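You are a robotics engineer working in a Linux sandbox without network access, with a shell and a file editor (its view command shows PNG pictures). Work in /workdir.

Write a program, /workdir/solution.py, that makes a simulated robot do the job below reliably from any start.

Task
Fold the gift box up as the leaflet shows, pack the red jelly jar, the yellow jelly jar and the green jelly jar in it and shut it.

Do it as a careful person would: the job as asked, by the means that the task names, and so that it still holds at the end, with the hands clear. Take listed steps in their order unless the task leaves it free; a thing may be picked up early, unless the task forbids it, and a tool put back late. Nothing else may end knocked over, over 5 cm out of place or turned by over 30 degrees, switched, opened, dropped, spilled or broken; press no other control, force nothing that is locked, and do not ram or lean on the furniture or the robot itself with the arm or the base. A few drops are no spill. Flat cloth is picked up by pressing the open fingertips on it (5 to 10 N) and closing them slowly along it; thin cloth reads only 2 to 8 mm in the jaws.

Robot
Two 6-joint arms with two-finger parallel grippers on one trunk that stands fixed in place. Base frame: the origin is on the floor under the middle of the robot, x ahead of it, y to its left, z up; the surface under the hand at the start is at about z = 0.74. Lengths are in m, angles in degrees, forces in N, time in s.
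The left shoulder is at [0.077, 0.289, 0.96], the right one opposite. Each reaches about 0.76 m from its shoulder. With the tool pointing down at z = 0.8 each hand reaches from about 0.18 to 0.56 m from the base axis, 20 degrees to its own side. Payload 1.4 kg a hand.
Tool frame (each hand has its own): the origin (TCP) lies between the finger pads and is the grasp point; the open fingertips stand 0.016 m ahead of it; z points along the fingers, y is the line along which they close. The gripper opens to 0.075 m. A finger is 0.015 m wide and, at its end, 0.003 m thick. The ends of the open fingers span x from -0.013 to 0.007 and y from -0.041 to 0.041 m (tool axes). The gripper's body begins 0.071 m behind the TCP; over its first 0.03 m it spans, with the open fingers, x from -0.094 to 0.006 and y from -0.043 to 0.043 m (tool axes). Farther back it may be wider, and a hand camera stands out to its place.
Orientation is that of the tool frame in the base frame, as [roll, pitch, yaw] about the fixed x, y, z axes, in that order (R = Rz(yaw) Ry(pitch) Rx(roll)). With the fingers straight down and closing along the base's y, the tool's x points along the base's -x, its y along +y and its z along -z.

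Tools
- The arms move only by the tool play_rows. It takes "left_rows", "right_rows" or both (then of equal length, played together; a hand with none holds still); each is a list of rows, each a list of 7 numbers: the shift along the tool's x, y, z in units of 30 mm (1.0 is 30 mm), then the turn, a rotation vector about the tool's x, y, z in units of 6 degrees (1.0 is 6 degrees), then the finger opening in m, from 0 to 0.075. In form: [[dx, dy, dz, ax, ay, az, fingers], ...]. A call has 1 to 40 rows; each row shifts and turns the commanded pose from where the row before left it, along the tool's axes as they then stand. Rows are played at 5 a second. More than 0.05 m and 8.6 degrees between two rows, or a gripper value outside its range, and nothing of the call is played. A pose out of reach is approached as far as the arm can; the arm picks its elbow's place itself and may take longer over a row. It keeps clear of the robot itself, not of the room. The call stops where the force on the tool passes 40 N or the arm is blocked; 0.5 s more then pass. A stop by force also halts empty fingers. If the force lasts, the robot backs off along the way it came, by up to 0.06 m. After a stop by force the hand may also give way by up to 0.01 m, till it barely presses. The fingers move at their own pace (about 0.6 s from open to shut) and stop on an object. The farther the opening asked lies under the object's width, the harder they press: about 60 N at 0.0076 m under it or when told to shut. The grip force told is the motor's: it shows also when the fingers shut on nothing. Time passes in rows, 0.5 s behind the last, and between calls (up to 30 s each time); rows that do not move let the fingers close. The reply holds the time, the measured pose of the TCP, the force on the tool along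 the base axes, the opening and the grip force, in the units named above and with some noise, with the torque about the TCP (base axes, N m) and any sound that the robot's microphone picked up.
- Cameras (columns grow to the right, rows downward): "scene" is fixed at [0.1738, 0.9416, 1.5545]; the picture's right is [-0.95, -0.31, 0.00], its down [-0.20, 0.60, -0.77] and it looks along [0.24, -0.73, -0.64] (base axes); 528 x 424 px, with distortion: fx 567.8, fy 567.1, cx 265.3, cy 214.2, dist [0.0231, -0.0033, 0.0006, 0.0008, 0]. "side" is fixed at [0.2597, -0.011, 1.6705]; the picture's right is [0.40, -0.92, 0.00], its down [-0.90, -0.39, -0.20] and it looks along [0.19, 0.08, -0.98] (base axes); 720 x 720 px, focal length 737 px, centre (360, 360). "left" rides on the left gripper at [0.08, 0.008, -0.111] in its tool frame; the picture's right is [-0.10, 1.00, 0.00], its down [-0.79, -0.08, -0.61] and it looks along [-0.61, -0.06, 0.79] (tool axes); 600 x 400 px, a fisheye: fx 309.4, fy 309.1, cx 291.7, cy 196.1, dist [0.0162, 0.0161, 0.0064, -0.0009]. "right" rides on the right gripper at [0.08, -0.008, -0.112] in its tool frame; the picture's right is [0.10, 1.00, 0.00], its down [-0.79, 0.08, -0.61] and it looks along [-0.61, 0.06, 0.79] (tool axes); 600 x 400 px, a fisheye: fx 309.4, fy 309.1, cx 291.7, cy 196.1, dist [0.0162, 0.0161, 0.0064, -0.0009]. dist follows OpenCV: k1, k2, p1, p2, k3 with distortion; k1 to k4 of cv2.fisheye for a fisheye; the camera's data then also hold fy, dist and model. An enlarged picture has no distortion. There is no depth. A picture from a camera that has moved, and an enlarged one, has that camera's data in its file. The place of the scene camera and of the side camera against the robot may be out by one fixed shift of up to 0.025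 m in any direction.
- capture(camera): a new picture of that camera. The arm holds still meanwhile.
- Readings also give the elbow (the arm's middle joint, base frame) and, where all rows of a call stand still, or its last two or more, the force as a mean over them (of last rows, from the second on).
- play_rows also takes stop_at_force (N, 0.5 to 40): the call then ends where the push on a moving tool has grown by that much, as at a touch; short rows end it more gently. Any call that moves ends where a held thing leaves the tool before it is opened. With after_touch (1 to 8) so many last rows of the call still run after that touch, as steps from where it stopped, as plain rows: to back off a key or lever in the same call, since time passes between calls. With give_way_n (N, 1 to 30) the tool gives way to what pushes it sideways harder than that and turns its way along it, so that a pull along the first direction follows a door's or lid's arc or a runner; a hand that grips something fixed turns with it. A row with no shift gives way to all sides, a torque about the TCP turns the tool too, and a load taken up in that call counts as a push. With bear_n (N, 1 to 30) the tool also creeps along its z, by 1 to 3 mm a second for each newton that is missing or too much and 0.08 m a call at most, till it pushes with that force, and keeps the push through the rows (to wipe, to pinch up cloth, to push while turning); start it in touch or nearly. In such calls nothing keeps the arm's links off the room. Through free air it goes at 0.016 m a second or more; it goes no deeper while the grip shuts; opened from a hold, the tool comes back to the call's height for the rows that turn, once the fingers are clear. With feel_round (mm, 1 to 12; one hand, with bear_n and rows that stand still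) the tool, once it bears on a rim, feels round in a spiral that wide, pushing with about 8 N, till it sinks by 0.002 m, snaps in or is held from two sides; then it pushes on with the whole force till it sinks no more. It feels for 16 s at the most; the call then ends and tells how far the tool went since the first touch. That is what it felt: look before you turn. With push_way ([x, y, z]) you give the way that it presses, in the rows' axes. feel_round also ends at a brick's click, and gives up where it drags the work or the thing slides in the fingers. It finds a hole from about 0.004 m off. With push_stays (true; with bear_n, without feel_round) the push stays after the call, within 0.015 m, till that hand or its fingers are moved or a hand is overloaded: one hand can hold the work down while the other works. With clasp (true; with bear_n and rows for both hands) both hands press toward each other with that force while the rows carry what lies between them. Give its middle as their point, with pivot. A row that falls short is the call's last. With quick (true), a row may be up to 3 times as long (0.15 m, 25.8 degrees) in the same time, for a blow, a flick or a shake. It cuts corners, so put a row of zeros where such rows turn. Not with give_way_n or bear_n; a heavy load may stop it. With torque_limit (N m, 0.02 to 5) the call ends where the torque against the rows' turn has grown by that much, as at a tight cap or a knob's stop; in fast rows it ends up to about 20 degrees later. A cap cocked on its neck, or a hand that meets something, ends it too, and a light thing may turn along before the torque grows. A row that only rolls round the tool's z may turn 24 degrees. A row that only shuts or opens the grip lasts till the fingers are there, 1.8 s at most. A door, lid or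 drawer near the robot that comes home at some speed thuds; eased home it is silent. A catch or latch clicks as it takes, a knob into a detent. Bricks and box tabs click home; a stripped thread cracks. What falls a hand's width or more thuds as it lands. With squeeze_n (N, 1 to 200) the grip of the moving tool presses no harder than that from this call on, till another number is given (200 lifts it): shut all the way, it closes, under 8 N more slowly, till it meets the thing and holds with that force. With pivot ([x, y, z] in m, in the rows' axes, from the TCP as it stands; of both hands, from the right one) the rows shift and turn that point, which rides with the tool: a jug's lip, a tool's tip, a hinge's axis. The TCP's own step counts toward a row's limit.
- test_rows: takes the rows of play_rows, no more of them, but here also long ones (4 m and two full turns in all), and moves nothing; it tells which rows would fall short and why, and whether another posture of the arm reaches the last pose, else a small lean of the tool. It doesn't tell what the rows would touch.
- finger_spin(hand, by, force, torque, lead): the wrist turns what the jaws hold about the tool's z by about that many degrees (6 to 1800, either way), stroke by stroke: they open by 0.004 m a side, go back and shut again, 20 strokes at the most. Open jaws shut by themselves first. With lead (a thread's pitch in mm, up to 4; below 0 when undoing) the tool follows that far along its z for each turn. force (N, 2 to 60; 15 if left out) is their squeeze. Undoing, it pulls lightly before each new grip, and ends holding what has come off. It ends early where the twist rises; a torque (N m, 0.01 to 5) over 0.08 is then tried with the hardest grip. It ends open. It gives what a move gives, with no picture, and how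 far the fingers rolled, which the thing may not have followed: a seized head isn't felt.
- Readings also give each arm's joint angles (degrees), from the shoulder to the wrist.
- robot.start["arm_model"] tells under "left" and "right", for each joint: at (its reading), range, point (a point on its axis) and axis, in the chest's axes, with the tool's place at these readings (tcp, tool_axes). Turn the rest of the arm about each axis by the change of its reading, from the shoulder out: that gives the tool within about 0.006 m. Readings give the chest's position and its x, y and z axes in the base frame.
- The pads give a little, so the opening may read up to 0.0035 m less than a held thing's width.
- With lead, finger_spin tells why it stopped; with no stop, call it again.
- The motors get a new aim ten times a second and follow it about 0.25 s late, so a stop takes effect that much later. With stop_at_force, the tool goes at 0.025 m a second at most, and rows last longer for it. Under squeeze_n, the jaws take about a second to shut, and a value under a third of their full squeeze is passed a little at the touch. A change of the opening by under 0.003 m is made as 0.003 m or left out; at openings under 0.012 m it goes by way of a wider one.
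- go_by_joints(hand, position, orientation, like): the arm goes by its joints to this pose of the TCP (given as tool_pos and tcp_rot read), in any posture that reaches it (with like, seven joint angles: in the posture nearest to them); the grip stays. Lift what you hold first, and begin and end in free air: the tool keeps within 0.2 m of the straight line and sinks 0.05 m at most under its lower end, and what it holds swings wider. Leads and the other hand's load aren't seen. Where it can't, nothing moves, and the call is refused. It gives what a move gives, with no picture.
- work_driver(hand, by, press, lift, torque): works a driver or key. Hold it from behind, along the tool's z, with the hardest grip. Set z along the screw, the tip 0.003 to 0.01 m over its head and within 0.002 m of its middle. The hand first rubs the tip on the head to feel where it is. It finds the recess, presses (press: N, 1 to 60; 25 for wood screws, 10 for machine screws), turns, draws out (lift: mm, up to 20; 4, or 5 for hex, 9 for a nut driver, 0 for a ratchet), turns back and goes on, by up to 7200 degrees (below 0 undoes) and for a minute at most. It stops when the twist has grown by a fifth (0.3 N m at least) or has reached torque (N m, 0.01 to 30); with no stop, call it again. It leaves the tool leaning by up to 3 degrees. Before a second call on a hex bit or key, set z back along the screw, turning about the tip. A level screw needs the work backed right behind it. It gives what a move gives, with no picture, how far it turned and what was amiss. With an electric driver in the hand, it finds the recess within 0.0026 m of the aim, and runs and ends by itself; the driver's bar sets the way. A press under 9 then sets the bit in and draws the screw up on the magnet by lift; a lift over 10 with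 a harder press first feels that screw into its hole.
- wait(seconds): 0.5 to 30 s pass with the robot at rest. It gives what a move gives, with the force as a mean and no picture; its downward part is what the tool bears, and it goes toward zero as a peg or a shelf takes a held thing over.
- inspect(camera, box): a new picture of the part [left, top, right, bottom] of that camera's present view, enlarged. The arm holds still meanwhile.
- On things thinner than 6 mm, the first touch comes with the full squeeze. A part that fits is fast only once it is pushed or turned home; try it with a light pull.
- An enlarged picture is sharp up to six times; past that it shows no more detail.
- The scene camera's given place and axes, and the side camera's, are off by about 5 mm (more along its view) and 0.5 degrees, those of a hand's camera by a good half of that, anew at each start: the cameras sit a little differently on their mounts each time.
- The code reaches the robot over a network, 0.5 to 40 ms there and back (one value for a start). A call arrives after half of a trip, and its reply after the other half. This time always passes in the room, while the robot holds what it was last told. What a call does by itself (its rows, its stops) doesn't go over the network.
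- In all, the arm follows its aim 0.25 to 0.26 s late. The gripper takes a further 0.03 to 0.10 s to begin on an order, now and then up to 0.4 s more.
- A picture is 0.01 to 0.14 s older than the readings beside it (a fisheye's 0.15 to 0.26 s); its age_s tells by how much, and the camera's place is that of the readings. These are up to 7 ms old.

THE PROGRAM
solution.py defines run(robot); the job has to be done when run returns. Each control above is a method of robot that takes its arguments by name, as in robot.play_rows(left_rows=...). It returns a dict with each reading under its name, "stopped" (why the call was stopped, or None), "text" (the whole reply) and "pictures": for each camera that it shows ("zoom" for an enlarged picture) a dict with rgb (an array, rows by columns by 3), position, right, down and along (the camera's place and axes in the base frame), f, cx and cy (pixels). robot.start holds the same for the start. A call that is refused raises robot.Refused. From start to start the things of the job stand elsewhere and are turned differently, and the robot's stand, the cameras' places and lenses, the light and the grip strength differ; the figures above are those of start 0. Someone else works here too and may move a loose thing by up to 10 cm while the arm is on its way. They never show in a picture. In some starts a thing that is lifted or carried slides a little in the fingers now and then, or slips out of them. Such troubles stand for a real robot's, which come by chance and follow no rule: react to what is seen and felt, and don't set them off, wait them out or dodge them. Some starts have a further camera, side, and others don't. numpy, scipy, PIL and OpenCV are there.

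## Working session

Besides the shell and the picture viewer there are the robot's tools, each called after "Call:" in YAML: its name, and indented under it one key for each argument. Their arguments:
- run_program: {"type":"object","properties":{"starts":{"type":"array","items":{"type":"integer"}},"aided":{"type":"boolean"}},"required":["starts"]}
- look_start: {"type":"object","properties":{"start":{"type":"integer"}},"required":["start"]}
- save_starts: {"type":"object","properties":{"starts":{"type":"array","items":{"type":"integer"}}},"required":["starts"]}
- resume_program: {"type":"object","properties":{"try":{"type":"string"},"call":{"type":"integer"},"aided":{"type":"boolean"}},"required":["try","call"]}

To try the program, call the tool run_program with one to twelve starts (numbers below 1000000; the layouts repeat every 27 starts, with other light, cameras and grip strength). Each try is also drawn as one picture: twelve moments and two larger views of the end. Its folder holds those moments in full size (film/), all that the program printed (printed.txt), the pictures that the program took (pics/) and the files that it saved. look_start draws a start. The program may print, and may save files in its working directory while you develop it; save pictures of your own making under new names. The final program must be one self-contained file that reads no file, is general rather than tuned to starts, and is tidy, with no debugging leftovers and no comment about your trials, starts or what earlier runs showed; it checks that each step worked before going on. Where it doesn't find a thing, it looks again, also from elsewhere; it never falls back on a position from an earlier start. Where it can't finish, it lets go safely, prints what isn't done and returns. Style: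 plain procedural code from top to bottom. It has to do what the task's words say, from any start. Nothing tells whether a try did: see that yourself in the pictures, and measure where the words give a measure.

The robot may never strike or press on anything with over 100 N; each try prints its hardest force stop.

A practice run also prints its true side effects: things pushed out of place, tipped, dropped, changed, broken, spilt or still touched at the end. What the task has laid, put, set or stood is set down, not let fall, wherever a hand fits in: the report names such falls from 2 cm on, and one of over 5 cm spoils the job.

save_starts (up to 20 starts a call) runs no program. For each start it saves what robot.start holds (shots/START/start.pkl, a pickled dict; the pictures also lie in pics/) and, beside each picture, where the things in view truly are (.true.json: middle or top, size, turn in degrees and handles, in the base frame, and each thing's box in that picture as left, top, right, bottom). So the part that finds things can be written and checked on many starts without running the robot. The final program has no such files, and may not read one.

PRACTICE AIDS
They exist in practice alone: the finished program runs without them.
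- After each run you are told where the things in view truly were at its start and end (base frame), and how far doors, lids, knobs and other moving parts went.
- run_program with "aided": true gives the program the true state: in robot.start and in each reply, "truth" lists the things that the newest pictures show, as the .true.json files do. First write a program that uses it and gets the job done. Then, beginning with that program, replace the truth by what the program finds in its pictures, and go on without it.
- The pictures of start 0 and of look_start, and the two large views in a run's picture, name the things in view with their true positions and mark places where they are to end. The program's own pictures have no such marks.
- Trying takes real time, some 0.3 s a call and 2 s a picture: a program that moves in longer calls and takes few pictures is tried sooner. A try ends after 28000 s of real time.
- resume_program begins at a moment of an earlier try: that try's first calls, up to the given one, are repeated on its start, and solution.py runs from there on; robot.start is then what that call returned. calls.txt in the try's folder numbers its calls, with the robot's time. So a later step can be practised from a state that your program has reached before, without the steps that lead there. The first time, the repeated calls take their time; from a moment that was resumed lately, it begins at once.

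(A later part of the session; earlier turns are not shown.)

```bash
cd /workdir && cat src/c_blank.py src/d_cam.py src/e_edges.py
```

```text
# ---------------------------------------------------------------- the blank
# In mm, from the middle of the base: x along the long walls, y toward the lid, z up from the table.
CARD = 1.6
EAR = [(88.5, 53), (131.4, 53), (135.4, 56.6), (135.4, 91), (110.5, 105.5), (88.5, 107)]
WING = [(82.6, 110.8), (91, 111.8), (99.3, 115.2), (107.6, 120.8), (115.7, 128.4), (124, 139.7),
        (132.4, 152), (132.4, 185.3), (82.6, 203)]
TUCK = [(79.3, 208.7), (79.3, 239), (77.3, 248.5), (73, 254), (66.7, 258.3), (58, 260.2)]


def make_panels():
    """For each panel: its parent, a point and the axis of its crease, and its outline."""
    panels = {
        "base": (None, None, None, [(-90.8, -51), (90.8, -51), (90.8, 51), (-90.8, 51)]),
        "front": ("base", (0, -51), (-1, 0), [(-88.8, -108.3), (88.8, -108.3), (88.8, -51), (-88.8, -51)]),
        "back": ("base", (0, 51), (1, 0), [(-88.8, 51), (88.8, 51), (88.8, 109.1), (-88.8, 109.1)]),
        "lid": ("back", (0, 109.1), (1, 0), [(-83, 109.1), (83, 109.1), (83, 208.7), (-83, 208.7)]),
        "tuck": ("lid", (0, 208.7), (1, 0), TUCK + [(-x, y) for x, y in TUCK[::-1]]),
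    }
    for s, end in ((1, "+"), (-1, "-")):
        for name, parent, crease, outline in (
                ("front ear", "front", 88.5, [(x, -y) for x, y in EAR]),
                ("back ear", "back", 88.5, EAR),
                ("wing", "lid", 82.6, WING),
                ("outer", "base", 90.8, [(90.8, -51.8), (148.8, -51.8), (148.8, 51.8), (90.8, 51.8)]),
                ("top", "outer" + end, 148.8, [(148.8, -48.6), (153.7, -48.4), (153.7, 48.4), (148.8, 48.6)]),
                ("inner", "top" + end, 153.7, [(153.7, -48.4), (210.3, -45.5), (210.3, 45.5), (153.7, 48.4)])):
            panels[name + end] = (parent, (s * crease, 0), (0, -s), [(s * x, y) for x, y in outline])
    return panels


PANELS = make_panels()


def panel_frames(angles):
    """For each panel (R, t): where a point (x, y, height over the card's middle) of the flat blank goes."""
    frames = {"base": (np.eye(3), np.array([0, 0, CARD / 2]))}
    for name, (parent, point, axis, _) in PANELS.items():
        if parent:
            R, t = frames[parent]
            p = np.array([*point, 0.0])
            turned = R @ turn([*axis, 0], angles.get(name, 0))
            frames[name] = turned, t + (R - turned) @ p
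    return frames


def box_axes():
    return turn(UP, S.yaw)


def on_box(x, y, z=0.0):
    """A point of the box (mm) in the robot's frame (m)."""
    return np.array([*S.centre, TABLE]) + box_axes() @ [x, y, z] / 1000


def in_box(place):
    return box_axes().T @ (place - [*S.centre, TABLE]) * 1000


def on_panel(name, point, angles=None):
    """A point of a panel in the robot's frame, and the panel's axes, with some crease angles replaced."""
    R, t = panel_frames({**S.angle, **(angles or {})})[name]
    return on_box(*(R @ point + t)), box_axes() @ R


# ---------------------------------------------------------------- cameras
SIGHT = np.array([-0.37, 0, 0.93])
FINGER = [(16, -6, 3), (-12, -33, 10), (-42, -62, 21), (-66, -95, 28)]


def project(cam, P):
    """Pixels of the points P (..., 3), and their depth."""
    d = np.asarray(P) - cam["position"]
    x, y, z = d @ cam["right"], d @ cam["down"], d @ cam["along"]
    if cam.get("model") == "fisheye":
        r = np.hypot(x, y) + 1e-12
        t = np.arctan2(r, z)
        k = cam["dist"]
        s = t * (1 + t**2 * (k[0] + t**2 * (k[1] + t**2 * (k[2] + t**2 * k[3])))) / r
        x, y = x * s, y * s
    else:
        x, y = x / np.maximum(z, 1e-3), y / np.maximum(z, 1e-3)
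        if cam.get("model") == "radial":
            k = cam["dist"]
            r2 = np.minimum(x * x + y * y, 1.5)
            s = 1 + r2 * (k[0] + r2 * (k[1] + r2 * k[4]))
            x, y = (x * s + 2 * k[2] * x * y + k[3] * (r2 + 2 * x * x),
                    y * s + 2 * k[3] * x * y + k[2] * (r2 + 2 * y * y))
    return np.stack([cam["cx"] + cam["f"] * x, cam["cy"] + cam.get("fy", cam["f"]) * y], -1), z


def camera_axes(cam):
    return np.stack([cam["right"], cam["down"], cam["along"]], 1)


def placed(cam, position, axes):
    return {**cam, "position": position, "right": axes[:, 0], "down": axes[:, 1], "along": axes[:, 2]}


def nudged(cam, x):
    """The camera shifted by x[:3] and turned by x[3:]."""
    return placed(cam, cam["position"] + x[:3], rotmat(x[3:6]) @ camera_axes(cam))


def wrist_camera(arm, q, seat, offset, shift, mount):
    """Place and axes of a wrist camera for the joint readings q and a calibration."""
    p, R = forward(arm, q + offset)[:2]
    return p + shift + R @ (seat[0] + mount[:3]), R @ rotmat(mount[3:]) @ seat[1]


def develop(cam):
    """Add to a picture its brightness and its two colour ratios, as logarithms, the table being about neutral."""
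    logs = np.log(cv2.GaussianBlur(cam["rgb"].astype(np.float32), (0, 0), 0.8) + 4)
    light = logs.mean(2)
    ratios = cv2.GaussianBlur(logs[..., :2] - logs[..., 1:], (0, 0), 0.7)
    ratios -= np.median(ratios[light > np.median(light)], axis=0)
    return {"free": np.pad(np.ones_like(light)[5:-5, 5:-5], 5), **cam, "light": light, "warm": ratios[..., 0], "pale": ratios[..., 1],
            "card": np.minimum(ratios[..., 0] + 0.5 * ratios[..., 1], 0.5)}


def read(image, pixels):
    """The image's values at pixels (..., 2)."""
    flat = np.reshape(pixels, (-1, 2)).astype(np.float32)
    rows = np.pad(flat, ((0, -len(flat) % 512 + 512), (0, 0))).reshape(-1, 512, 2)
    values = cv2.remap(image, rows, None, cv2.INTER_LINEAR, borderMode=cv2.BORDER_REPLICATE)
    return values.ravel()[:len(flat)].reshape(np.shape(pixels)[:-1])


def in_picture(view, pixels, depth):
    return (depth > 0.03) & (read(view["free"], pixels) > 0.5)


def free_of_gripper(cam, p, R, gap):
    """The part of a wrist picture that the hand's own fingers and body leave free."""
    hidden = np.zeros(cam["rgb"].shape[:2], np.float32)
    for side in (1, -1):
        rings = [[(x, side * (gap * 500 + y), z) for x in (back, 7) for y in (0, wide)] for z, back, wide in FINGER]
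        for part in [a + b for a, b in zip(rings, rings[1:])]:
            pixels = project(cam, p + np.array(part) @ R.T / 1000)[0]
            cv2.fillConvexPoly(hidden, cv2.convexHull(np.int32(pixels)), 1)
    hidden[int(project(cam, p + R @ [0.007, 0, -0.06])[0][1]):] = 1
    return np.pad(1 - cv2.dilate(hidden, np.ones((9, 9)))[5:-5, 5:-5], 5)


def wrist_view(hand):
    """A picture of a wrist camera, placed by the calibration."""
    arm = S.arm[hand]
    cam = S.robot.capture(camera=hand)["pictures"][hand]
    p, R = read_pose(hand)
    seat = R.T @ (cam["position"] - p), R.T @ camera_axes(cam)
    q, free = read_joints(hand), free_of_gripper(cam, p, R, opening(hand))
    cam = placed(cam, *wrist_camera(arm, q, seat, arm.offset, arm.shift, arm.mount))
    return develop({**cam, "q": q, "seat": seat, "free": free})


def viewpoint(hand, target, toward, tilt, distance, gap=0.0):
    """Waypoint from which the wrist camera sees a place over the fingers, looking toward a bearing."""
    R = lean(toward, tilt, toward)
    return via(hand, target - distance * R @ SIGHT, R, gap, point=LENS)

# ---------------------------------------------------------------- fitting a model's edges to pictures
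def across(view, points, tangents):
    """Pixels of points on edges, the picture's directions across these edges, and which of them are in the picture."""
    pixels, depth = project(view, points)
    along = project(view, points + 0.001 * tangents)[0] - pixels
    along /= np.linalg.norm(along, axis=-1, keepdims=True) + 1e-9
    return pixels, along[..., ::-1] * [-1, 1], in_picture(view, pixels, depth)


def profile(image, pixels, normals, offsets):
    """The image's values at offsets across each edge, smoothed along it."""
    spots = pixels[:, None] + normals[:, None] * offsets[:, None]
    along = normals[:, None, ::-1] * [2, -2]
    return (read(image, spots - along) + read(image, spots) + read(image, spots + along)) / 3


def evidence(view, channel, pixels, normals, sides, reach):
    """How much the picture looks like the edges (0 to 1), at offsets up to reach across them.

    An edge with a side has the thing's colour on that side alone; any other has it on both."""
    offsets = np.arange(-reach - 2, reach + 2.5)
    colour = profile(view[channel], pixels, normals, offsets)
    light = profile(view["light"], pixels, normals, offsets)
    step, shade = colour[:, 3:-1] - colour[:, 1:-3], np.abs(light[:, 3:-1] - light[:, 1:-3])
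    rim = np.clip(sides[:, None] * step / 0.08 + shade / 0.3, 0, None)
    fold = (shade / 0.1 + np.abs(step) / 0.12) * np.clip(np.minimum(colour[:, 4:], colour[:, :-4]) / 0.06, 0, 1)
    strength = np.where(sides[:, None] == 0, fold, rim)
    padded = np.pad(strength, ((0, 0), (2, 2)), "edge")
    peak = strength / (np.max([padded[:, k:k + 2 * reach + 1] for k in range(5)], 0) + 1e-6)
    return offsets[2:-2], peak**4 * strength**3 / (strength**3 + 0.25)


def snap(edges_at, spread, channel="card", reach=10, play_px=1.5):
    """The numbers x, expected within spread of zero, that lay a model's edges on those of the pictures.

    edges_at(x) lists for each view (view, a function from x to the visible edge points, their tangents, their sides).
    Each picture may also shift by about play_px. Gives x, its precision and the share of the edges that was found."""
    count, sets = len(spread), edges_at(np.zeros(len(spread)))
    spread = np.r_[spread, [play_px] * 2 * len(sets)]
    x = np.zeros(len(spread))
    for reach, blurs in ((reach, (reach / 2, reach / 3, reach / 5)), (4, (2, 1.3, 0.9))):
        slopes, weights = [], []
        for k, (view, points_at, tangents, sides) in enumerate(sets):
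            pixels, normals, seen = across(view, points_at(x[:count]), tangents)
            slope = np.zeros((len(pixels), len(x)))
            for i, dx in enumerate(np.diag(spread[:count] / 100)):
                slope[:, i] = ((project(view, points_at(x[:count] + dx))[0] - pixels) * normals).sum(1) / dx[i]
            own = slice(count + 2 * k, count + 2 * k + 2)
            slope[:, own] = normals
            offsets, weight = evidence(view, channel, (pixels + x[own])[seen], normals[seen], sides[seen], reach)
            slopes.append(slope[seen])
            weights.append(weight)
        slope, weight, dx = np.vstack(slopes), np.vstack(weights), np.zeros(len(x))
        for blur in np.repeat(blurs, 4):
            near = weight * np.exp(-0.5 * ((offsets - (slope @ dx)[:, None]) / blur) ** 2)
            trust = near.sum(1) / (near.sum(1) + 0.25) / (4 * blur**2)
            precision = slope.T @ (slope * trust[:, None]) + np.diag(spread**-2)
            dx = np.linalg.solve(precision, slope.T @ (trust * (near @ offsets) / (near.sum(1) + 1e-9)) - x / spread**2)
        x += dx
        if reach > 4:
            sets = edges_at(x[:count])
    return x[:count], precision[:count, :count], near.max(1).sum() / max(len(near), 20)


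def contrast(view, channel, points, tangents, sides, shifts, width):
    """For each shift of an outline: how much more colour lies just inside it than just outside."""
    normals = across(view, points + shifts.mean(0), tangents)[1] * sides[:, None]
    pixels, depth = project(view, points + shifts[:, None])
    image = cv2.blur(view[channel], (width, width))
    step = read(image, pixels + width * normals) - read(image, pixels - width * normals)
    return (np.clip(step, -0.15, 0.15) * in_picture(view, pixels, depth)).sum(1)


def grid(half_x, half_y, step):
    """Level shifts that fill a rectangle."""
    x, y = np.meshgrid(*(np.arange(-int(half / step), int(half / step) + 1) * step for half in (half_x, half_y)))
    return np.stack([x.ravel(), y.ravel(), np.zeros(x.size)], 1)
```

```bash
cd /workdir && cat src/f_track.py src/g_cal.py
```

```text
# ---------------------------------------------------------------- seeing the box
def make_edges(step=5.0):
    """Points along all edges and creases (panel, x, y, direction), and the lines that bound each panel."""
    points, fences = [], []
    for index, (_, crease, axis, outline) in enumerate(PANELS.values()):
        corners, fence = np.array(outline), []
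        for a, b in zip(corners, np.roll(corners, -1, 0)):
            length = np.linalg.norm(b - a)
            along = (b - a) / length
            out = along[::-1] * [1, -1]
            out *= np.sign(out @ (a - corners.mean(0)))
            fence.append([*out, out @ a + 0.7])
            if crease is None or abs(((a + b) / 2 - crease) @ np.abs(axis[::-1])) > 1:
                count = max(1, round(length / step))
                points += [[index, *(a + (b - a) * (i + 0.5) / count), *along] for i in range(count)]
        fences.append(np.array(fence))
    return np.array(points), fences


EDGES, FENCES = make_edges()


def box_frames(centre, yaw, angles):
    """The axes and origins (m, robot's frame) of all panels."""
    axes, origins = map(np.array, zip(*panel_frames(angles).values()))
    return turn(UP, yaw) @ axes, origins @ turn(UP, yaw).T / 1000 + [*centre, TABLE]


def edge_points(frames, edges):
    axes, origins = (f[edges[:, 0].astype(int)] for f in frames)
    return origins + (axes[:, :, 0] * edges[:, 1:2] + axes[:, :, 1] * edges[:, 2:3]) / 1000


def first_hit(frames, eye, points):
    """For the rays from the eye through the points: the first panel met (-1: none) and at what share of the way."""
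    panel, share = np.full(len(points), -1), np.full(len(points), np.inf)
    for index, (axes, origin, fence) in enumerate(zip(*frames, FENCES)):
        start, rays = (eye - origin) @ axes * 1000, (points - eye) @ axes * 1000
        way = -start[2] / (rays[:, 2] + 1e-9)
        hit = (fence[:, :2] @ (start[:2] + way[:, None] * rays[:, :2]).T < fence[:, 2:]).all(0) & (way > 0) & (way < share)
        panel[hit], share[hit] = index, way[hit]
    return panel, share


def visible_edges(view, frames, edges=EDGES):
    """The edge points that a view shows, their tangents, and on which side the card is (0: on both)."""
    eye, points, normals = view["position"], edge_points(frames, edges), frames[0][:, :, 2]
    axes = frames[0][edges[:, 0].astype(int)]
    tangents = axes[:, :, 0] * edges[:, 3:4] + axes[:, :, 1] * edges[:, 4:5]
    panel, share = first_hit(frames, eye, points)
    aside = np.cross(points - eye, tangents)
    size = np.linalg.norm(aside, axis=1)
    keep = (share > 1) | (np.abs(((points - frames[1][panel]) * normals[panel]).sum(1)) < 0.0013)
    keep &= size > 0.3 * np.linalg.norm(points - eye, axis=1)
    edges, points, tangents, aside = edges[keep], points[keep], tangents[keep], aside[keep] / size[keep, None]
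    (a, b), shares = np.reshape(first_hit(frames, eye, np.vstack([points + 0.0025 * aside, points - 0.0025 * aside])), (2, 2, -1))
    a, b = a.astype(int), b.astype(int)
    sides = (a >= 0) * 1.0 - (b >= 0)
    apart = np.abs(((frames[1][a] - frames[1][b]) * normals[a]).sum(1)) > 0.008
    keep = (sides != 0) | (a >= 0) & (apart | (np.abs((normals[a] * normals[b]).sum(1)) < 0.87))
    return edges[keep], tangents[keep], sides[keep]


def search_pose(views, half_x, half_y, swing):
    """Put the box where its outline stands out best, within a rectangle and a turn of where it is thought to be."""
    step = max(0.004, max(half_x, half_y) / 16)
    shifts, best = grid(half_x, half_y, step), (-np.inf,)
    for yaw in S.yaw + np.linspace(-swing, swing, 1 + 2 * round(swing / (500 * step))):
        frames, score = box_frames(S.centre, yaw, S.angle), 0
        for view in views:
            edges, tangents, sides = visible_edges(view, frames, EDGES[::3])
            rim = sides != 0
            width = max(2, round(step * view["f"] / np.linalg.norm(view["position"] - on_box(0, 0))))
            score += contrast(view, "card", edge_points(frames, edges[rim]), tangents[rim], sides[rim], shifts, width)
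        best = max(best, (score.max(), yaw, score.argmax()))
    S.centre, S.yaw = S.centre + shifts[best[2], :2], wrap(best[1])
    if step > 0.006:
        search_pose(views, 1.5 * step, 1.5 * step, 750 * step)


def fit_box(views, folds=()):
    """Refine the box's place and the named crease angles."""
    def frames_at(x):
        return box_frames(S.centre + x[:2], S.yaw + x[2], {**S.angle, **{n: S.angle[n] + a for n, a in zip(folds, x[3:])}})

    def edges_at(x):
        found = [(view, *visible_edges(view, frames_at(x))) for view in views]
        return [(view, lambda x, e=edges: edge_points(frames_at(x), e), *rest) for view, edges, *rest in found]

    x = snap(edges_at, np.r_[0.006, 0.006, 3, [4] * len(folds)])[0]
    S.centre, S.yaw = S.centre + x[:2], wrap(S.yaw + x[2])
    S.angle.update({n: S.angle[n] + a for n, a in zip(folds, x[3:])})


def support(views, angles):
    """For the box with these crease angles: how well each edge point in view is borne out, and if it is on the outline."""
    frames, found, rim = box_frames(S.centre, S.yaw, angles), [], []
    for view in views:
        edges, tangents, sides = visible_edges(view, frames)
        pixels, normals, seen = across(view, edge_points(frames, edges), tangents)
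        offsets, weight = evidence(view, "card", pixels[seen], normals[seen], sides[seen], 4)
        found.append((weight * np.exp(-(offsets / 4) ** 2)).max(1))
        rim.append(sides[seen] != 0)
    return np.concatenate(found), np.concatenate(rim)


def agreement(views, angles):
    found, rim = support(views, angles)
    return (found - np.where(rim, 0.45, 0.25)).sum()


def outline_share(views):
    """The share of the box's outline that the views bear out."""
    found, rim = support(views, S.angle)
    return (found[rim] > 0.35).sum() / max(rim.sum(), 100)


def track(views, shift, swing, folds):
    """Find the box in the views. folds gives for each crease that may have changed (expected, lowest, highest)."""
    S.angle.update({name: expected for name, (expected, _, _) in folds.items()})
    search_pose(views, shift, shift, swing)
    fit_box(views)
    for name in (n for n in PANELS if n in folds):
        trials = np.arange(folds[name][1], folds[name][2] + 1, 3.0)
        S.angle[name] = max(trials, key=lambda a: agreement(views, {**S.angle, name: a}))
    fit_box(views, list(folds))
    return outline_share(views)


def nearby(*names, by=12):
    return {n: (S.angle[n], S.angle[n] - by, S.angle[n] + by) for n in names}


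def box_state():
    return S.centre, S.yaw, dict(S.angle)


def set_box(state):
    S.centre, S.yaw = state[:2]
    S.angle.update(state[2])


def locate(views, shift, swing, folds):
    """Find the box where a step should have left it, or else wherever and however it is; gives the share seen."""
    before, results = box_state(), []
    loose = {**nearby(*(n for n in ("front", "back", "lid", "tuck") if S.angle["back"] > 20), by=24), **folds}
    between = [{n: (S.angle[n] + t * (a - S.angle[n]), low, high) for n, (a, low, high) in loose.items()}
               for t in (1, 0.5, 0)]
    for search in [(shift, swing, folds)] + [(0.12, 45, guess) for guess in between] + [(0.25, 180, loose)]:
        set_box(before)
        results.append((track(views, *search), box_state()))
        if results[-1][0] > 0.85:
            break
    share, state = max(results, key=lambda result: result[0])
    set_box(state if share > 0.4 else before)
    return share


def watch(toward=60):
    """Take both hands out to where their cameras see the box from either side."""
    target = np.array([*np.clip(on_box(0, 25)[:2], [0.38, -0.05], [0.48, 0.15]), TABLE + 0.04])
    play({h: [aloft(h), viewpoint(h, target, -SIDE[h] * toward, 25, 0.4, WIDE)] for h in HANDS},
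         step=0.04, hold=SETTLE, squeeze_n=200)
    views = [wrist_view(h) for h in HANDS]
    park(*HANDS)
    return views


def look(shift=0.015, swing=6, folds={}):
    """See where the box is and how it is folded; if it isn't made out, look again from elsewhere."""
    for toward in (60, 40, 80):
        if locate(watch(toward), shift, swing, folds) > 0.65:
            return
    raise Trouble("the box cannot be made out")

# ---------------------------------------------------------------- calibrating the arms on the flat blank
CALIBRATION_SPREAD = np.r_[0.02, 0.01, 0.01, 0.05, 0.05, 0.05, [0.04] * 3, [0.004] * 3, [0.005] * 3]


def align_camera(view, shift, swing):
    """Place a camera by the flat blank; gives the view so placed, that pose's precision and the share of outline seen."""
    centre, yaw = S.centre, S.yaw
    search_pose([view], shift, shift, swing)
    back = turn(UP, yaw - S.yaw)
    view = placed(view, [*centre, 0] + back @ (view["position"] - [*S.centre, 0]), back @ camera_axes(view))
    S.centre, S.yaw = centre, yaw
    eye, frames = view["position"], box_frames(centre, yaw, {})
    edges, tangents, sides = visible_edges(view, frames)
    points = edge_points(frames, edges)

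    def points_at(x):
        return eye + (points - eye - x[:3]) @ rotmat(x[3:])

    x, precision, _ = snap(lambda x: [(view, points_at, tangents, sides)], np.repeat([0.01, 0.05], 3),
                           reach=20, play_px=0.01)
    view = nudged(view, x)
    return view, precision, outline_share([view])


def survey_poses(hand, count):
    """Varied reachable poses from which the wrist camera sees the flat blank, in an order of short ways."""
    arm, side, poses = S.arm[hand], SIDE[hand], []
    rng = np.random.default_rng(1)
    for _ in range(3000):
        toward = rng.uniform(-180, 180) if len(poses) % 2 else -side * rng.uniform(0, 100)
        R = lean(toward, rng.uniform(0, 50), -side * rng.uniform(-40, 110))
        sight = R @ [-0.45, 0, 0.89]
        p = on_box(rng.uniform(-100, 100), rng.uniform(-60, 100)) - sight * rng.uniform(0.22, 0.34) - R @ LENS
        ends = np.vstack([p, p + BULK @ R.T])
        if ends[:, 2].min() < 0.85 or sight[2] > -0.6 or ends[:, 0].min() < 0.22 or ends[:, 0].max() > 0.6 \
                or side * p[1] < -0.15 or not reaches(hand, p, R, TCP):
            continue
        q = solve(arm, p, R, TCP)
        if q[2] > 1.5 * LEAST_BEND:
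            poses.append(q)
        if len(poses) == count:
            break
    ordered = [arm.goal[:6]]
    while poses:
        ordered.append(poses.pop(int(np.argmin([np.abs(q - ordered[-1]).max() for q in poses]))))
    return ordered[1:]


def fit_arm(arm, sightings):
    """Set the joint offsets, base shift and camera mount that explain the camera poses seen; gives the misfit."""
    def misfit(x):
        out = [x / CALIBRATION_SPREAD]
        for view, weight in sightings:
            p, R = wrist_camera(arm, view["q"], view["seat"], x[:6], x[6:9], x[9:])
            out.append(weight @ np.r_[p - view["position"], rotvec(R @ camera_axes(view).T)])
        return np.concatenate(out)

    fit = least_squares(misfit, np.r_[arm.offset, arm.shift, arm.mount], x_scale=CALIBRATION_SPREAD,
                        loss="soft_l1", f_scale=2.0, ftol=1e-4)
    arm.offset, arm.shift, arm.mount = fit.x[:6], fit.x[6:9], fit.x[9:]
    return np.percentile(np.sqrt(np.mean(fit.fun[15:].reshape(-1, 6) ** 2, 1)), 80)


def calibrate(hand):
    """Look at the blank from many poses and learn where this arm truly is; False if the pictures don't agree."""
    arm, sightings, misfit, misses = S.arm[hand], [], np.inf, 0
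    for q in survey_poses(hand, 14):
        play({hand: [np.r_[q, 0.0]]}, step=0.04, hold=SETTLE)
        learn_sag(hand, 0.3)
        view, precision, share = align_camera(wrist_view(hand), *((0.06, 8) if len(sightings) < 3 else (0.02, 3)))
        if share > 0.8:
            cover = np.linalg.inv(precision) + np.diag(np.repeat([0.0007, 0.0025], 3) ** 2)
            sightings.append((view, np.linalg.cholesky(np.linalg.inv(cover)).T))
            misfit = fit_arm(arm, sightings)
        misses += share <= 0.8
        if misses > 4:
            break
    park(hand)
    return misses <= 4 and misfit < 2


def find_blank(view):
    """Search the whole table in one view for the flat blank; tells whether it is found."""
    S.centre, S.yaw = np.array([0.43, 0.08]), 0
    search_pose([view], 0.22, 0.3, 180)
    fit_box([view])
    return align_camera(view, 0.04, 4)[2] > 0.7


def table_views():
    """Views of the whole table, each from another place."""
    yield develop(S.robot.start["pictures"]["scene"])
    for y in (0.08, 0.2, -0.05):
        for hand in HANDS:
            view = look_at(hand, np.array([0.44, y, TABLE]), 0.4)
            park(hand)
            yield view


def calibrate_both():
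    """Calibrate both arms on the blank; their cameras must then agree on where it lies."""
    if not all(calibrate(hand) for hand in HANDS):
        return False
    drift = np.mean([S.arm[h].shift for h in HANDS], 0) * [1, 1, 0]
    S.centre = S.centre - drift[:2]
    for hand in HANDS:
        S.arm[hand].shift = S.arm[hand].shift - drift
    return locate(watch(), 0.015, 6, {}) > 0.8


def get_bearings():
    """Find the blank and learn from it where the arms truly are."""
    S.angle = dict.fromkeys(PANELS, 0.0)
    for view in table_views():
        try:
            if find_blank(view) and calibrate_both():
                return
        except Trouble as trouble:
            print("Trying again, as %s." % trouble)
            park(*HANDS)
        for arm in S.arm.values():
            arm.offset, arm.shift, arm.mount = np.zeros(6), np.zeros(3), np.zeros(6)
    raise Trouble("the flat box was not found")
```

```bash
cd /workdir && cat src/h_seejar.py src/k_slide.py src/l_walls.py
```

```text
# ---------------------------------------------------------------- seeing the jars
JAR = 0.02
STANDING = TABLE + JAR + 0.0015
CIRCLE = np.stack([np.cos(np.arange(36) * np.pi / 18), np.sin(np.arange(36) * np.pi / 18), np.zeros(36)], 1)
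SWEEP = [np.array([x, y, TABLE]) for x, y in
         ((0.5, -0.17), (0.33, -0.17), (0.65, -0.08), (0.58, -0.3), (0.45, 0.03), (0.58, 0.2), (0.38, 0.3))]


def tinted(view, colour):
    """The view with a channel that shows one jar's colour."""
    warm, pale = view["warm"], view["pale"]
    tint = {"red": 0.3 * (warm - 0.12 - 1.3 * np.maximum(pale, 0)), "green": -0.42 * (warm + 0.05),
            "yellow": 0.33 * (pale - 0.33 - 2 * np.maximum(warm - 0.27, 0) - 3 * np.maximum(0.05 - warm, 0))}[colour]
    return {**view, "jar": np.clip(tint, 0, 0.2)}


def jar_outline(view, middle):
    """Points of a standing jar's outline in a view, their tangents and their inner sides."""
    eye = view["position"] - middle
    facing = CIRCLE @ eye > JAR
    points, tangents = [], []
    for end in (1, -1):
        rim = facing != (end * eye[2] > JAR)
        points += list(JAR * (CIRCLE[rim] + end * UP))
        tangents += list(np.cross(UP, CIRCLE[rim]))
    for i in np.flatnonzero(facing != np.roll(facing, 1)):
        points += [JAR * (CIRCLE[i] + h * UP) for h in np.linspace(-0.85, 0.85, 7)]
        tangents += [UP] * 7
    points, tangents = middle + np.array(points), np.array(tangents)
    pixels, normals, _ = across(view, points, tangents)
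    return points, tangents, np.sign(((project(view, middle)[0] - pixels) * normals).sum(1))


def fit_jar(view, middle):
    """Refine the place of a jar's middle; gives it and the share of the outline that is seen."""
    def edges_at(x):
        points, tangents, sides = jar_outline(view, middle + x)
        return [(view, lambda y: points + y - x, tangents, sides)]

    x, _, share = snap(edges_at, np.array([0.01, 0.01, 0.004]), "jar", reach=14, play_px=1.0)
    return middle + x, share


def spot_jar(view, colour, around, half):
    """Where the middle of a jar stands within half of a place, or None."""
    view, places = tinted(view, colour), np.array([*around[:2], STANDING]) + grid(half, half, 0.005)
    probes = np.vstack([0.013 * CIRCLE[::9] + 0.015 * UP, 0.008 * CIRCLE[::12] - 0.008 * UP, 0.05 * CIRCLE[::6]])
    pixels, depth = project(view, places[:, None] + probes)
    tint = read(cv2.blur(view["jar"], (3, 3)), pixels) * in_picture(view, pixels, depth)
    score = tint[:, :7].mean(1) - tint[:, 7:].mean(1)
    if score.max() < 0.06:
        return None
    middle, share = fit_jar(view, places[score.argmax()])
    return middle if share > 0.2 else None


def look_at(hand, place, distance=0.33):
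    """A view of a place on the table from one hand's camera."""
    shoulder = S.arm[hand].point[0] * [1, 1, 0] + place * UP
    toward, far = bearing(place - shoulder), np.clip(apart(place, shoulder), 0.33, 0.75)
    target, tilt = shoulder + far * turn(UP, toward)[:, 0], np.interp(far, [0.3, 0.45, 0.75], [0, 18, 33])
    play({hand: [aloft(hand), viewpoint(hand, target, toward, tilt, distance, WIDE)]}, step=0.04, hold=SETTLE)
    return wrist_view(hand)


def find_jar(colour, guess=None):
    """Look for a jar where it is thought to be, then all over the table, till it is seen from close by."""
    for place in ([] if guess is None else [guess]) + SWEEP:
        for _ in range(3):
            hand = "right" if place[1] < 0.15 else "left"
            aimed, place = place, spot_jar(look_at(hand, place), colour, place, 0.25)
            if hand == "left":
                park(hand)
            if place is None:
                break
            if apart(place, aimed) < 0.04:
                S.jars[colour] = place
                return
    raise Trouble("the %s jar was not found" % colour)

# ---------------------------------------------------------------- sliding the flat blank over the table
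HUB = (0, 45)
TURNING_PLACE = np.array([0.42, 0.085])


def drag_axes(hand, track):
    """Tool axes with which a hand reaches the whole track, its fingertips trailing if they can."""
    back = track[0] - track[-1]
    outward = track.mean(0) - S.arm[hand].point[0]
    for way, tilt in ((back, 8), (outward, 0), (outward, 8), (outward, 15), (outward, 25)):
        R = lean(bearing(way), tilt)
        if all(reaches(hand, p, R) for p in (track[0], track[0] + 0.02 * UP, track[-1], track[-1] - back * 0.1)):
            return R


def drag(tracks):
    """Press closed fingertips on the card and lead them along their tracks."""
    axes = {h: drag_axes(h, t) for h, t in tracks.items()}
    if any(R is None for R in axes.values()):
        raise Trouble("the blank lies out of reach")
    points = {h: corner(axes[h], -UP) for h in tracks}
    hover({h: (t[0], axes[h], points[h]) for h, t in tracks.items()})
    press, ways, ends, pulls = -10 * UP, {}, {}, {}
    for h, t in tracks.items():
        t = t + land(h, t[0], axes[h], points[h]) - t[0]
        heading = np.gradient(t, axis=0)
        heading /= np.linalg.norm(heading, axis=1)[:, None] + 0.0003
        ways[h] = [aim(h, p, axes[h], 0, press + 5.5 * d, points[h]) for p, d in zip(t, heading)]
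        ends[h], pulls[h] = t[-1], press + 5.5 * heading[-1]
    play(ways, step=0.012)
    extra = {h: np.zeros(3) for h in tracks}
    for _ in range(3):
        lag = {h: (ends[h] - where(h, points[h])[0]) * [1, 1, 0] for h in tracks}
        if max(np.linalg.norm(v) for v in lag.values()) < 0.002:
            break
        extra = {h: np.clip(extra[h] + lag[h], -0.015, 0.015) for h in tracks}
        play({h: [via(h, ends[h] + extra[h], axes[h], 0, pulls[h], points[h])] for h in tracks}, step=0.008)
    ends = {h: where(h, points[h])[0] for h in tracks}
    play({h: [via(h, p, axes[h], 0, press, points[h]), via(h, p + 0.006 * UP, axes[h], point=points[h])]
          for h, p in ends.items()}, step=0.012)
    play({h: [via(h, p + 0.07 * UP, axes[h])] for h, p in ends.items()})


def off_place():
    return np.r_[TURNING_PLACE - on_box(*HUB)[:2], 0]


def shift_blank():
    """One hand draws the blank toward the turning place."""
    start = on_box(0, 0, CARD)
    shift = off_place()
    end = start + shift
    end[0] = max(end[0], min(start[0], TURNING_PLACE[0] - 0.03))
    hand = "left" if start[1] + end[1] > 0 else "right"
    drag({hand: np.linspace(start, end, 8)})
    S.centre = S.centre + (end - start)[:2]
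    look(shift=0.05, swing=25)


def off_blank(place):
    """How far a place lies outside the flat blank."""
    spot = tuple(map(float, in_box(place)[:2]))
    return -max(cv2.pointPolygonTest(np.float32(panel[3]), spot, True) for panel in PANELS.values()) / 1000


def on_card(place):
    return all(off_blank(place + 0.014 * way) < 0.003 for way in CIRCLE[::6])


def turn_blank():
    """Both hands, far apart, turn the blank about its hub till the lid lies to the left."""
    hub, swing = on_box(*HUB, CARD), np.clip(wrap(-S.yaw) * 1.15, -46, 46)
    way = turn(UP, -swing / 2)[:, 1]
    radius = next((r for r in (0.135, 0.125, 0.11) if on_card(hub + r * way) and on_card(hub - r * way)), 0.095)
    steps = np.linspace(0, swing, 4 + int(abs(swing) / 8))
    drag({h: np.array([hub + SIDE[h] * radius * turn(UP, a) @ way for a in steps]) for h in HANDS})
    S.yaw += swing / 1.15
    S.centre = hub[:2] - (box_axes() @ [*HUB, 0])[:2] / 1000
    look(shift=0.04, swing=25)


def blank_near():
    return np.linalg.norm(off_place()) < 0.025


def blank_turned():
    return abs(wrap(S.yaw)) < 5


def blank_placed(within=0.013):
    return np.linalg.norm(off_place()) < within and blank_turned()

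# ---------------------------------------------------------------- the front and back walls
FOLDING_PLACE = np.array([0.422, 0.035])
PACKING_PLACE = np.array([0.395, 0.035])


def crimp(hand, panel, x, crease, edge):
    """Start a flap that lies flat: one fingertip presses behind its crease, the other takes its edge and rolls it up."""
    outward, width = box_axes()[:, 1] * np.sign(crease), abs(edge - crease) / 1000
    axis = np.cross(outward, UP)
    flat = lean(0, 0, wrap(2 * bearing(axis)) / 2)
    inner, R = finger(flat, WIDE + 0.002, outward), turn(axis, -np.degrees(CARD / 1000 / WIDE)) @ flat
    place = on_box(x, crease, CARD) - 0.011 * outward
    hover({hand: (place, R, inner)}, WIDE)
    place = land(hand, place, R, inner)
    play({hand: [aim(hand, place + R @ (TIP - inner), R, WIDE, -14 * UP)]}, step=0.004)
    grip(hand, width + 0.005, hold=5, squeeze_n=30)
    inner = finger(flat, opening(hand) + 0.002, outward)
    place = where(hand, inner)[0]
    play({hand: [aim(hand, place, R, width + 0.005, -21 * UP, inner)]}, step=0.004, hold=1)
    play({hand: [aim(hand, place, turn(axis, a) @ flat, width - 0.003, -21 * UP, inner) for a in np.linspace(0, 35, 8)]},
         hold=5, squeeze_n=10)
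    R = turn(axis, 35) @ flat
    play({hand: [via(hand, place + 0.003 * UP, R, width + 0.014, point=inner)]}, step=0.008, hold=3)
    play({hand: [via(hand, place + 0.07 * UP, R, width + 0.014, point=inner)]}, step=0.02)
    look(shift=0.015, folds={panel: (15, 0, 40)})


def hold_down(hand, x, y, R):
    """Press the base on the table with the closed fingertips."""
    point, place = corner(R, -UP), on_box(x, y, CARD)
    hover({hand: (place, R, point)})
    place = land(hand, place, R, point)
    play({hand: [aim(hand, place, R, 0, -16 * UP, point)]}, step=0.008)
    return place, R, point


def lift_off(hand, held, height):
    place, R, point = held
    play({hand: [aim(hand, place + h * UP, R, point=point) for h in (0, height)]}, step=0.012)


def pushing(hand, R, panel, x, y, angles, newtons=0.0, along=0.0):
    """Waypoint at which the closed fingertips push on the outer face of a panel, and along it toward its crease."""
    place, Q = on_panel(panel, [x, y, -CARD / 2], angles)
    toward_crease = Q @ np.cross([*PANELS[panel][2], 0], UP)
    return aim(hand, place, R, 0, newtons * Q[:, 2] + along * toward_crease, corner(R, Q[:, 2]))


def sweep(hand, R, wall, x, stations, newtons, along=0.0, **options):
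    """Push a wall through stations (angle, distance from its crease); newtons is the push 50 mm from the crease."""
    way = np.sign(PANELS[wall][1][1])
    play({hand: [pushing(hand, R, wall, x, way * (51 + r), {wall: a}, newtons * 50 / r, along)
                 for a, r in stations]}, **options)


def get_under(hand, R, x, y):
    """Slide the fingertips over the table under a raised edge."""
    point, outward = corner(R, -UP), np.sign(y)
    hover({hand: (on_box(x, y + 12 * outward), R, point)})
    play({hand: [aim(hand, on_box(x, y + d * outward), R, point=point) for d in (12, -12)]}, step=0.008)


def overbend(hand, R, wall, x):
    """Press a wall far over and keep it there a while, so that it stands upright once it has sprung back."""
    top = 146 if S.angle[wall] < 55 else 152
    sweep(hand, R, wall, x, [(140, 46)], 2.5, 4, step=0.008)
    sweep(hand, R, wall, x, [(top, 45)], top - 141, 4, step=0.008, hold=50)
    sweep(hand, R, wall, x, [(140, 39), (130, 36), (120, 33)], 2, 3, step=0.01)
    sweep(hand, R, wall, x, [(105, 30), (90, 28), (70, 28)], 0.5, 1, step=0.012)
    withdraw(hand, 0.1)


def raise_back():
    held = hold_down("right", 44, -35, box_axes() @ lean(77, 43, -6))
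    R, x, start = box_axes() @ lean(-90, 52), 5, S.angle["back"] - 8
    if start < 6:
        get_under("left", R, x, 260)
    else:
        sweep("left", R, "back", x, [(start, 250), (start, 194)], 0)
    sweep("left", R, "back", x, [(a, 194) for a in (6, *range(15, 130, 10)) if a > start], 2.5, step=0.025)
    sweep("left", R, "back", x, [(115, 194), (105, 194), (95, 192), (90, 170), (87, 130), (85, 90), (83, 55)], 1)
    sweep("left", R, "back", x, [(a, 53) for a in range(85, 125, 10)], 2.5, step=0.012)
    sweep("left", R, "back", x, [(127, 50), (131, 48)], 2.5, 4, step=0.01)
    lift_off("right", held, 0.004)
    withdraw("right", 0.13, -0.1 * box_axes()[:, 1])
    overbend("left", R, "back", x)
    look(shift=0.05, swing=16, folds={"back": (86, 0, 110), "lid": (0, -20, 20), "tuck": (15, 0, 35),
                                      "back ear+": (0, -36, 12), "back ear-": (0, -36, 12)})


def raise_front():
    round_lid = [via("left", on_box(-155, 130, 230), DOWN), via("left", on_box(-155, -35, 220), lean(0, 10)),
                 via("left", on_box(-50, -15, 95), lean(35, 20, -3))]
    play({"left": round_lid})
    held = hold_down("left", 45, 18, box_axes() @ lean(45, 20, -3))
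    R, x = box_axes() @ lean(75, 52, -3), -60
    get_under("right", R, x, -107)
    sweep("right", R, "front", x, [(a, 50) for a in range(25, 135, 10)], 2.5, step=0.012)
    overbend("right", R, "front", x)
    park("right")
    lift_off("left", held, 0.07)
    play({"left": round_lid[::-1]})
    look(shift=0.03, swing=10, folds={"front": (86, 0, 110), "back": (S.angle["back"], 65, 100),
                                      "front ear+": (0, -36, 12), "front ear-": (0, -36, 12)})


def stance(hand, toward, tilt, spin):
    """Tool axes relative to the box, given for the left hand and mirrored for the right."""
    if hand == "right":
        toward, spin = 180 - toward, 180 - spin
    return box_axes() @ lean(toward, tilt, spin)


def hold_front(hand):
    """Grip the front wall near the hand's own end, which draws the box to the grip; gives its place and axes on the box."""
    R = stance(hand, 0, 38, 0)
    place = on_panel("front", [END[hand] * 58, -89, 0])[0]
    play({hand: [aloft(hand, place, R, 0.04)]}, step=0.04)
    hover({hand: (place + 0.03 * UP, R, TIP)}, 0.04, 0.05)
    move(hand, place, step=0.015)
    grip(hand, 0, hold=5, squeeze_n=50)
    if not 0.0005 < opening(hand) < 0.004:
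        raise Trouble("the %s hand missed the front wall" % hand)
    _, y, z = in_box(where(hand)[0])
    S.centre = on_box(0, y + 51 + z / np.tan(np.radians(S.angle["front"] + 1)))[:2]
    return in_box(place), box_axes().T @ R


def release_front(hand):
    grip(hand, 0.035)
    move(hand, goal_pose(hand)[0] + 0.05 * UP)
    withdraw(hand, 0.08)


def box_at(place):
    return np.linalg.norm(S.centre - place) < 0.012 and abs(wrap(S.yaw + 90)) < 4


def place_box(place):
    """Take the box by its front wall and stand it on a place, lid away from the robot."""
    spot, axes = hold_front("left")
    start, yaw, swing = S.centre, S.yaw, wrap(-90 - S.yaw)
    way = []
    for t in np.linspace(0, 1, 2 + int(abs(swing) / 12)):
        bow = [0, 0.035 * np.sin(np.pi * t) * abs(swing) / 90]
        S.centre, S.yaw = start + (place - start) * t + bow, yaw + swing * t
        way.append(aim("left", on_box(*spot) + 0.003 * UP, box_axes() @ axes))
    play({"left": way + [aim("left", on_box(*spot), box_axes() @ axes, push=-2 * UP)]}, step=0.02)
    release_front("left")
    look(shift=0.02, swing=10, folds=nearby("front", "back"))
```

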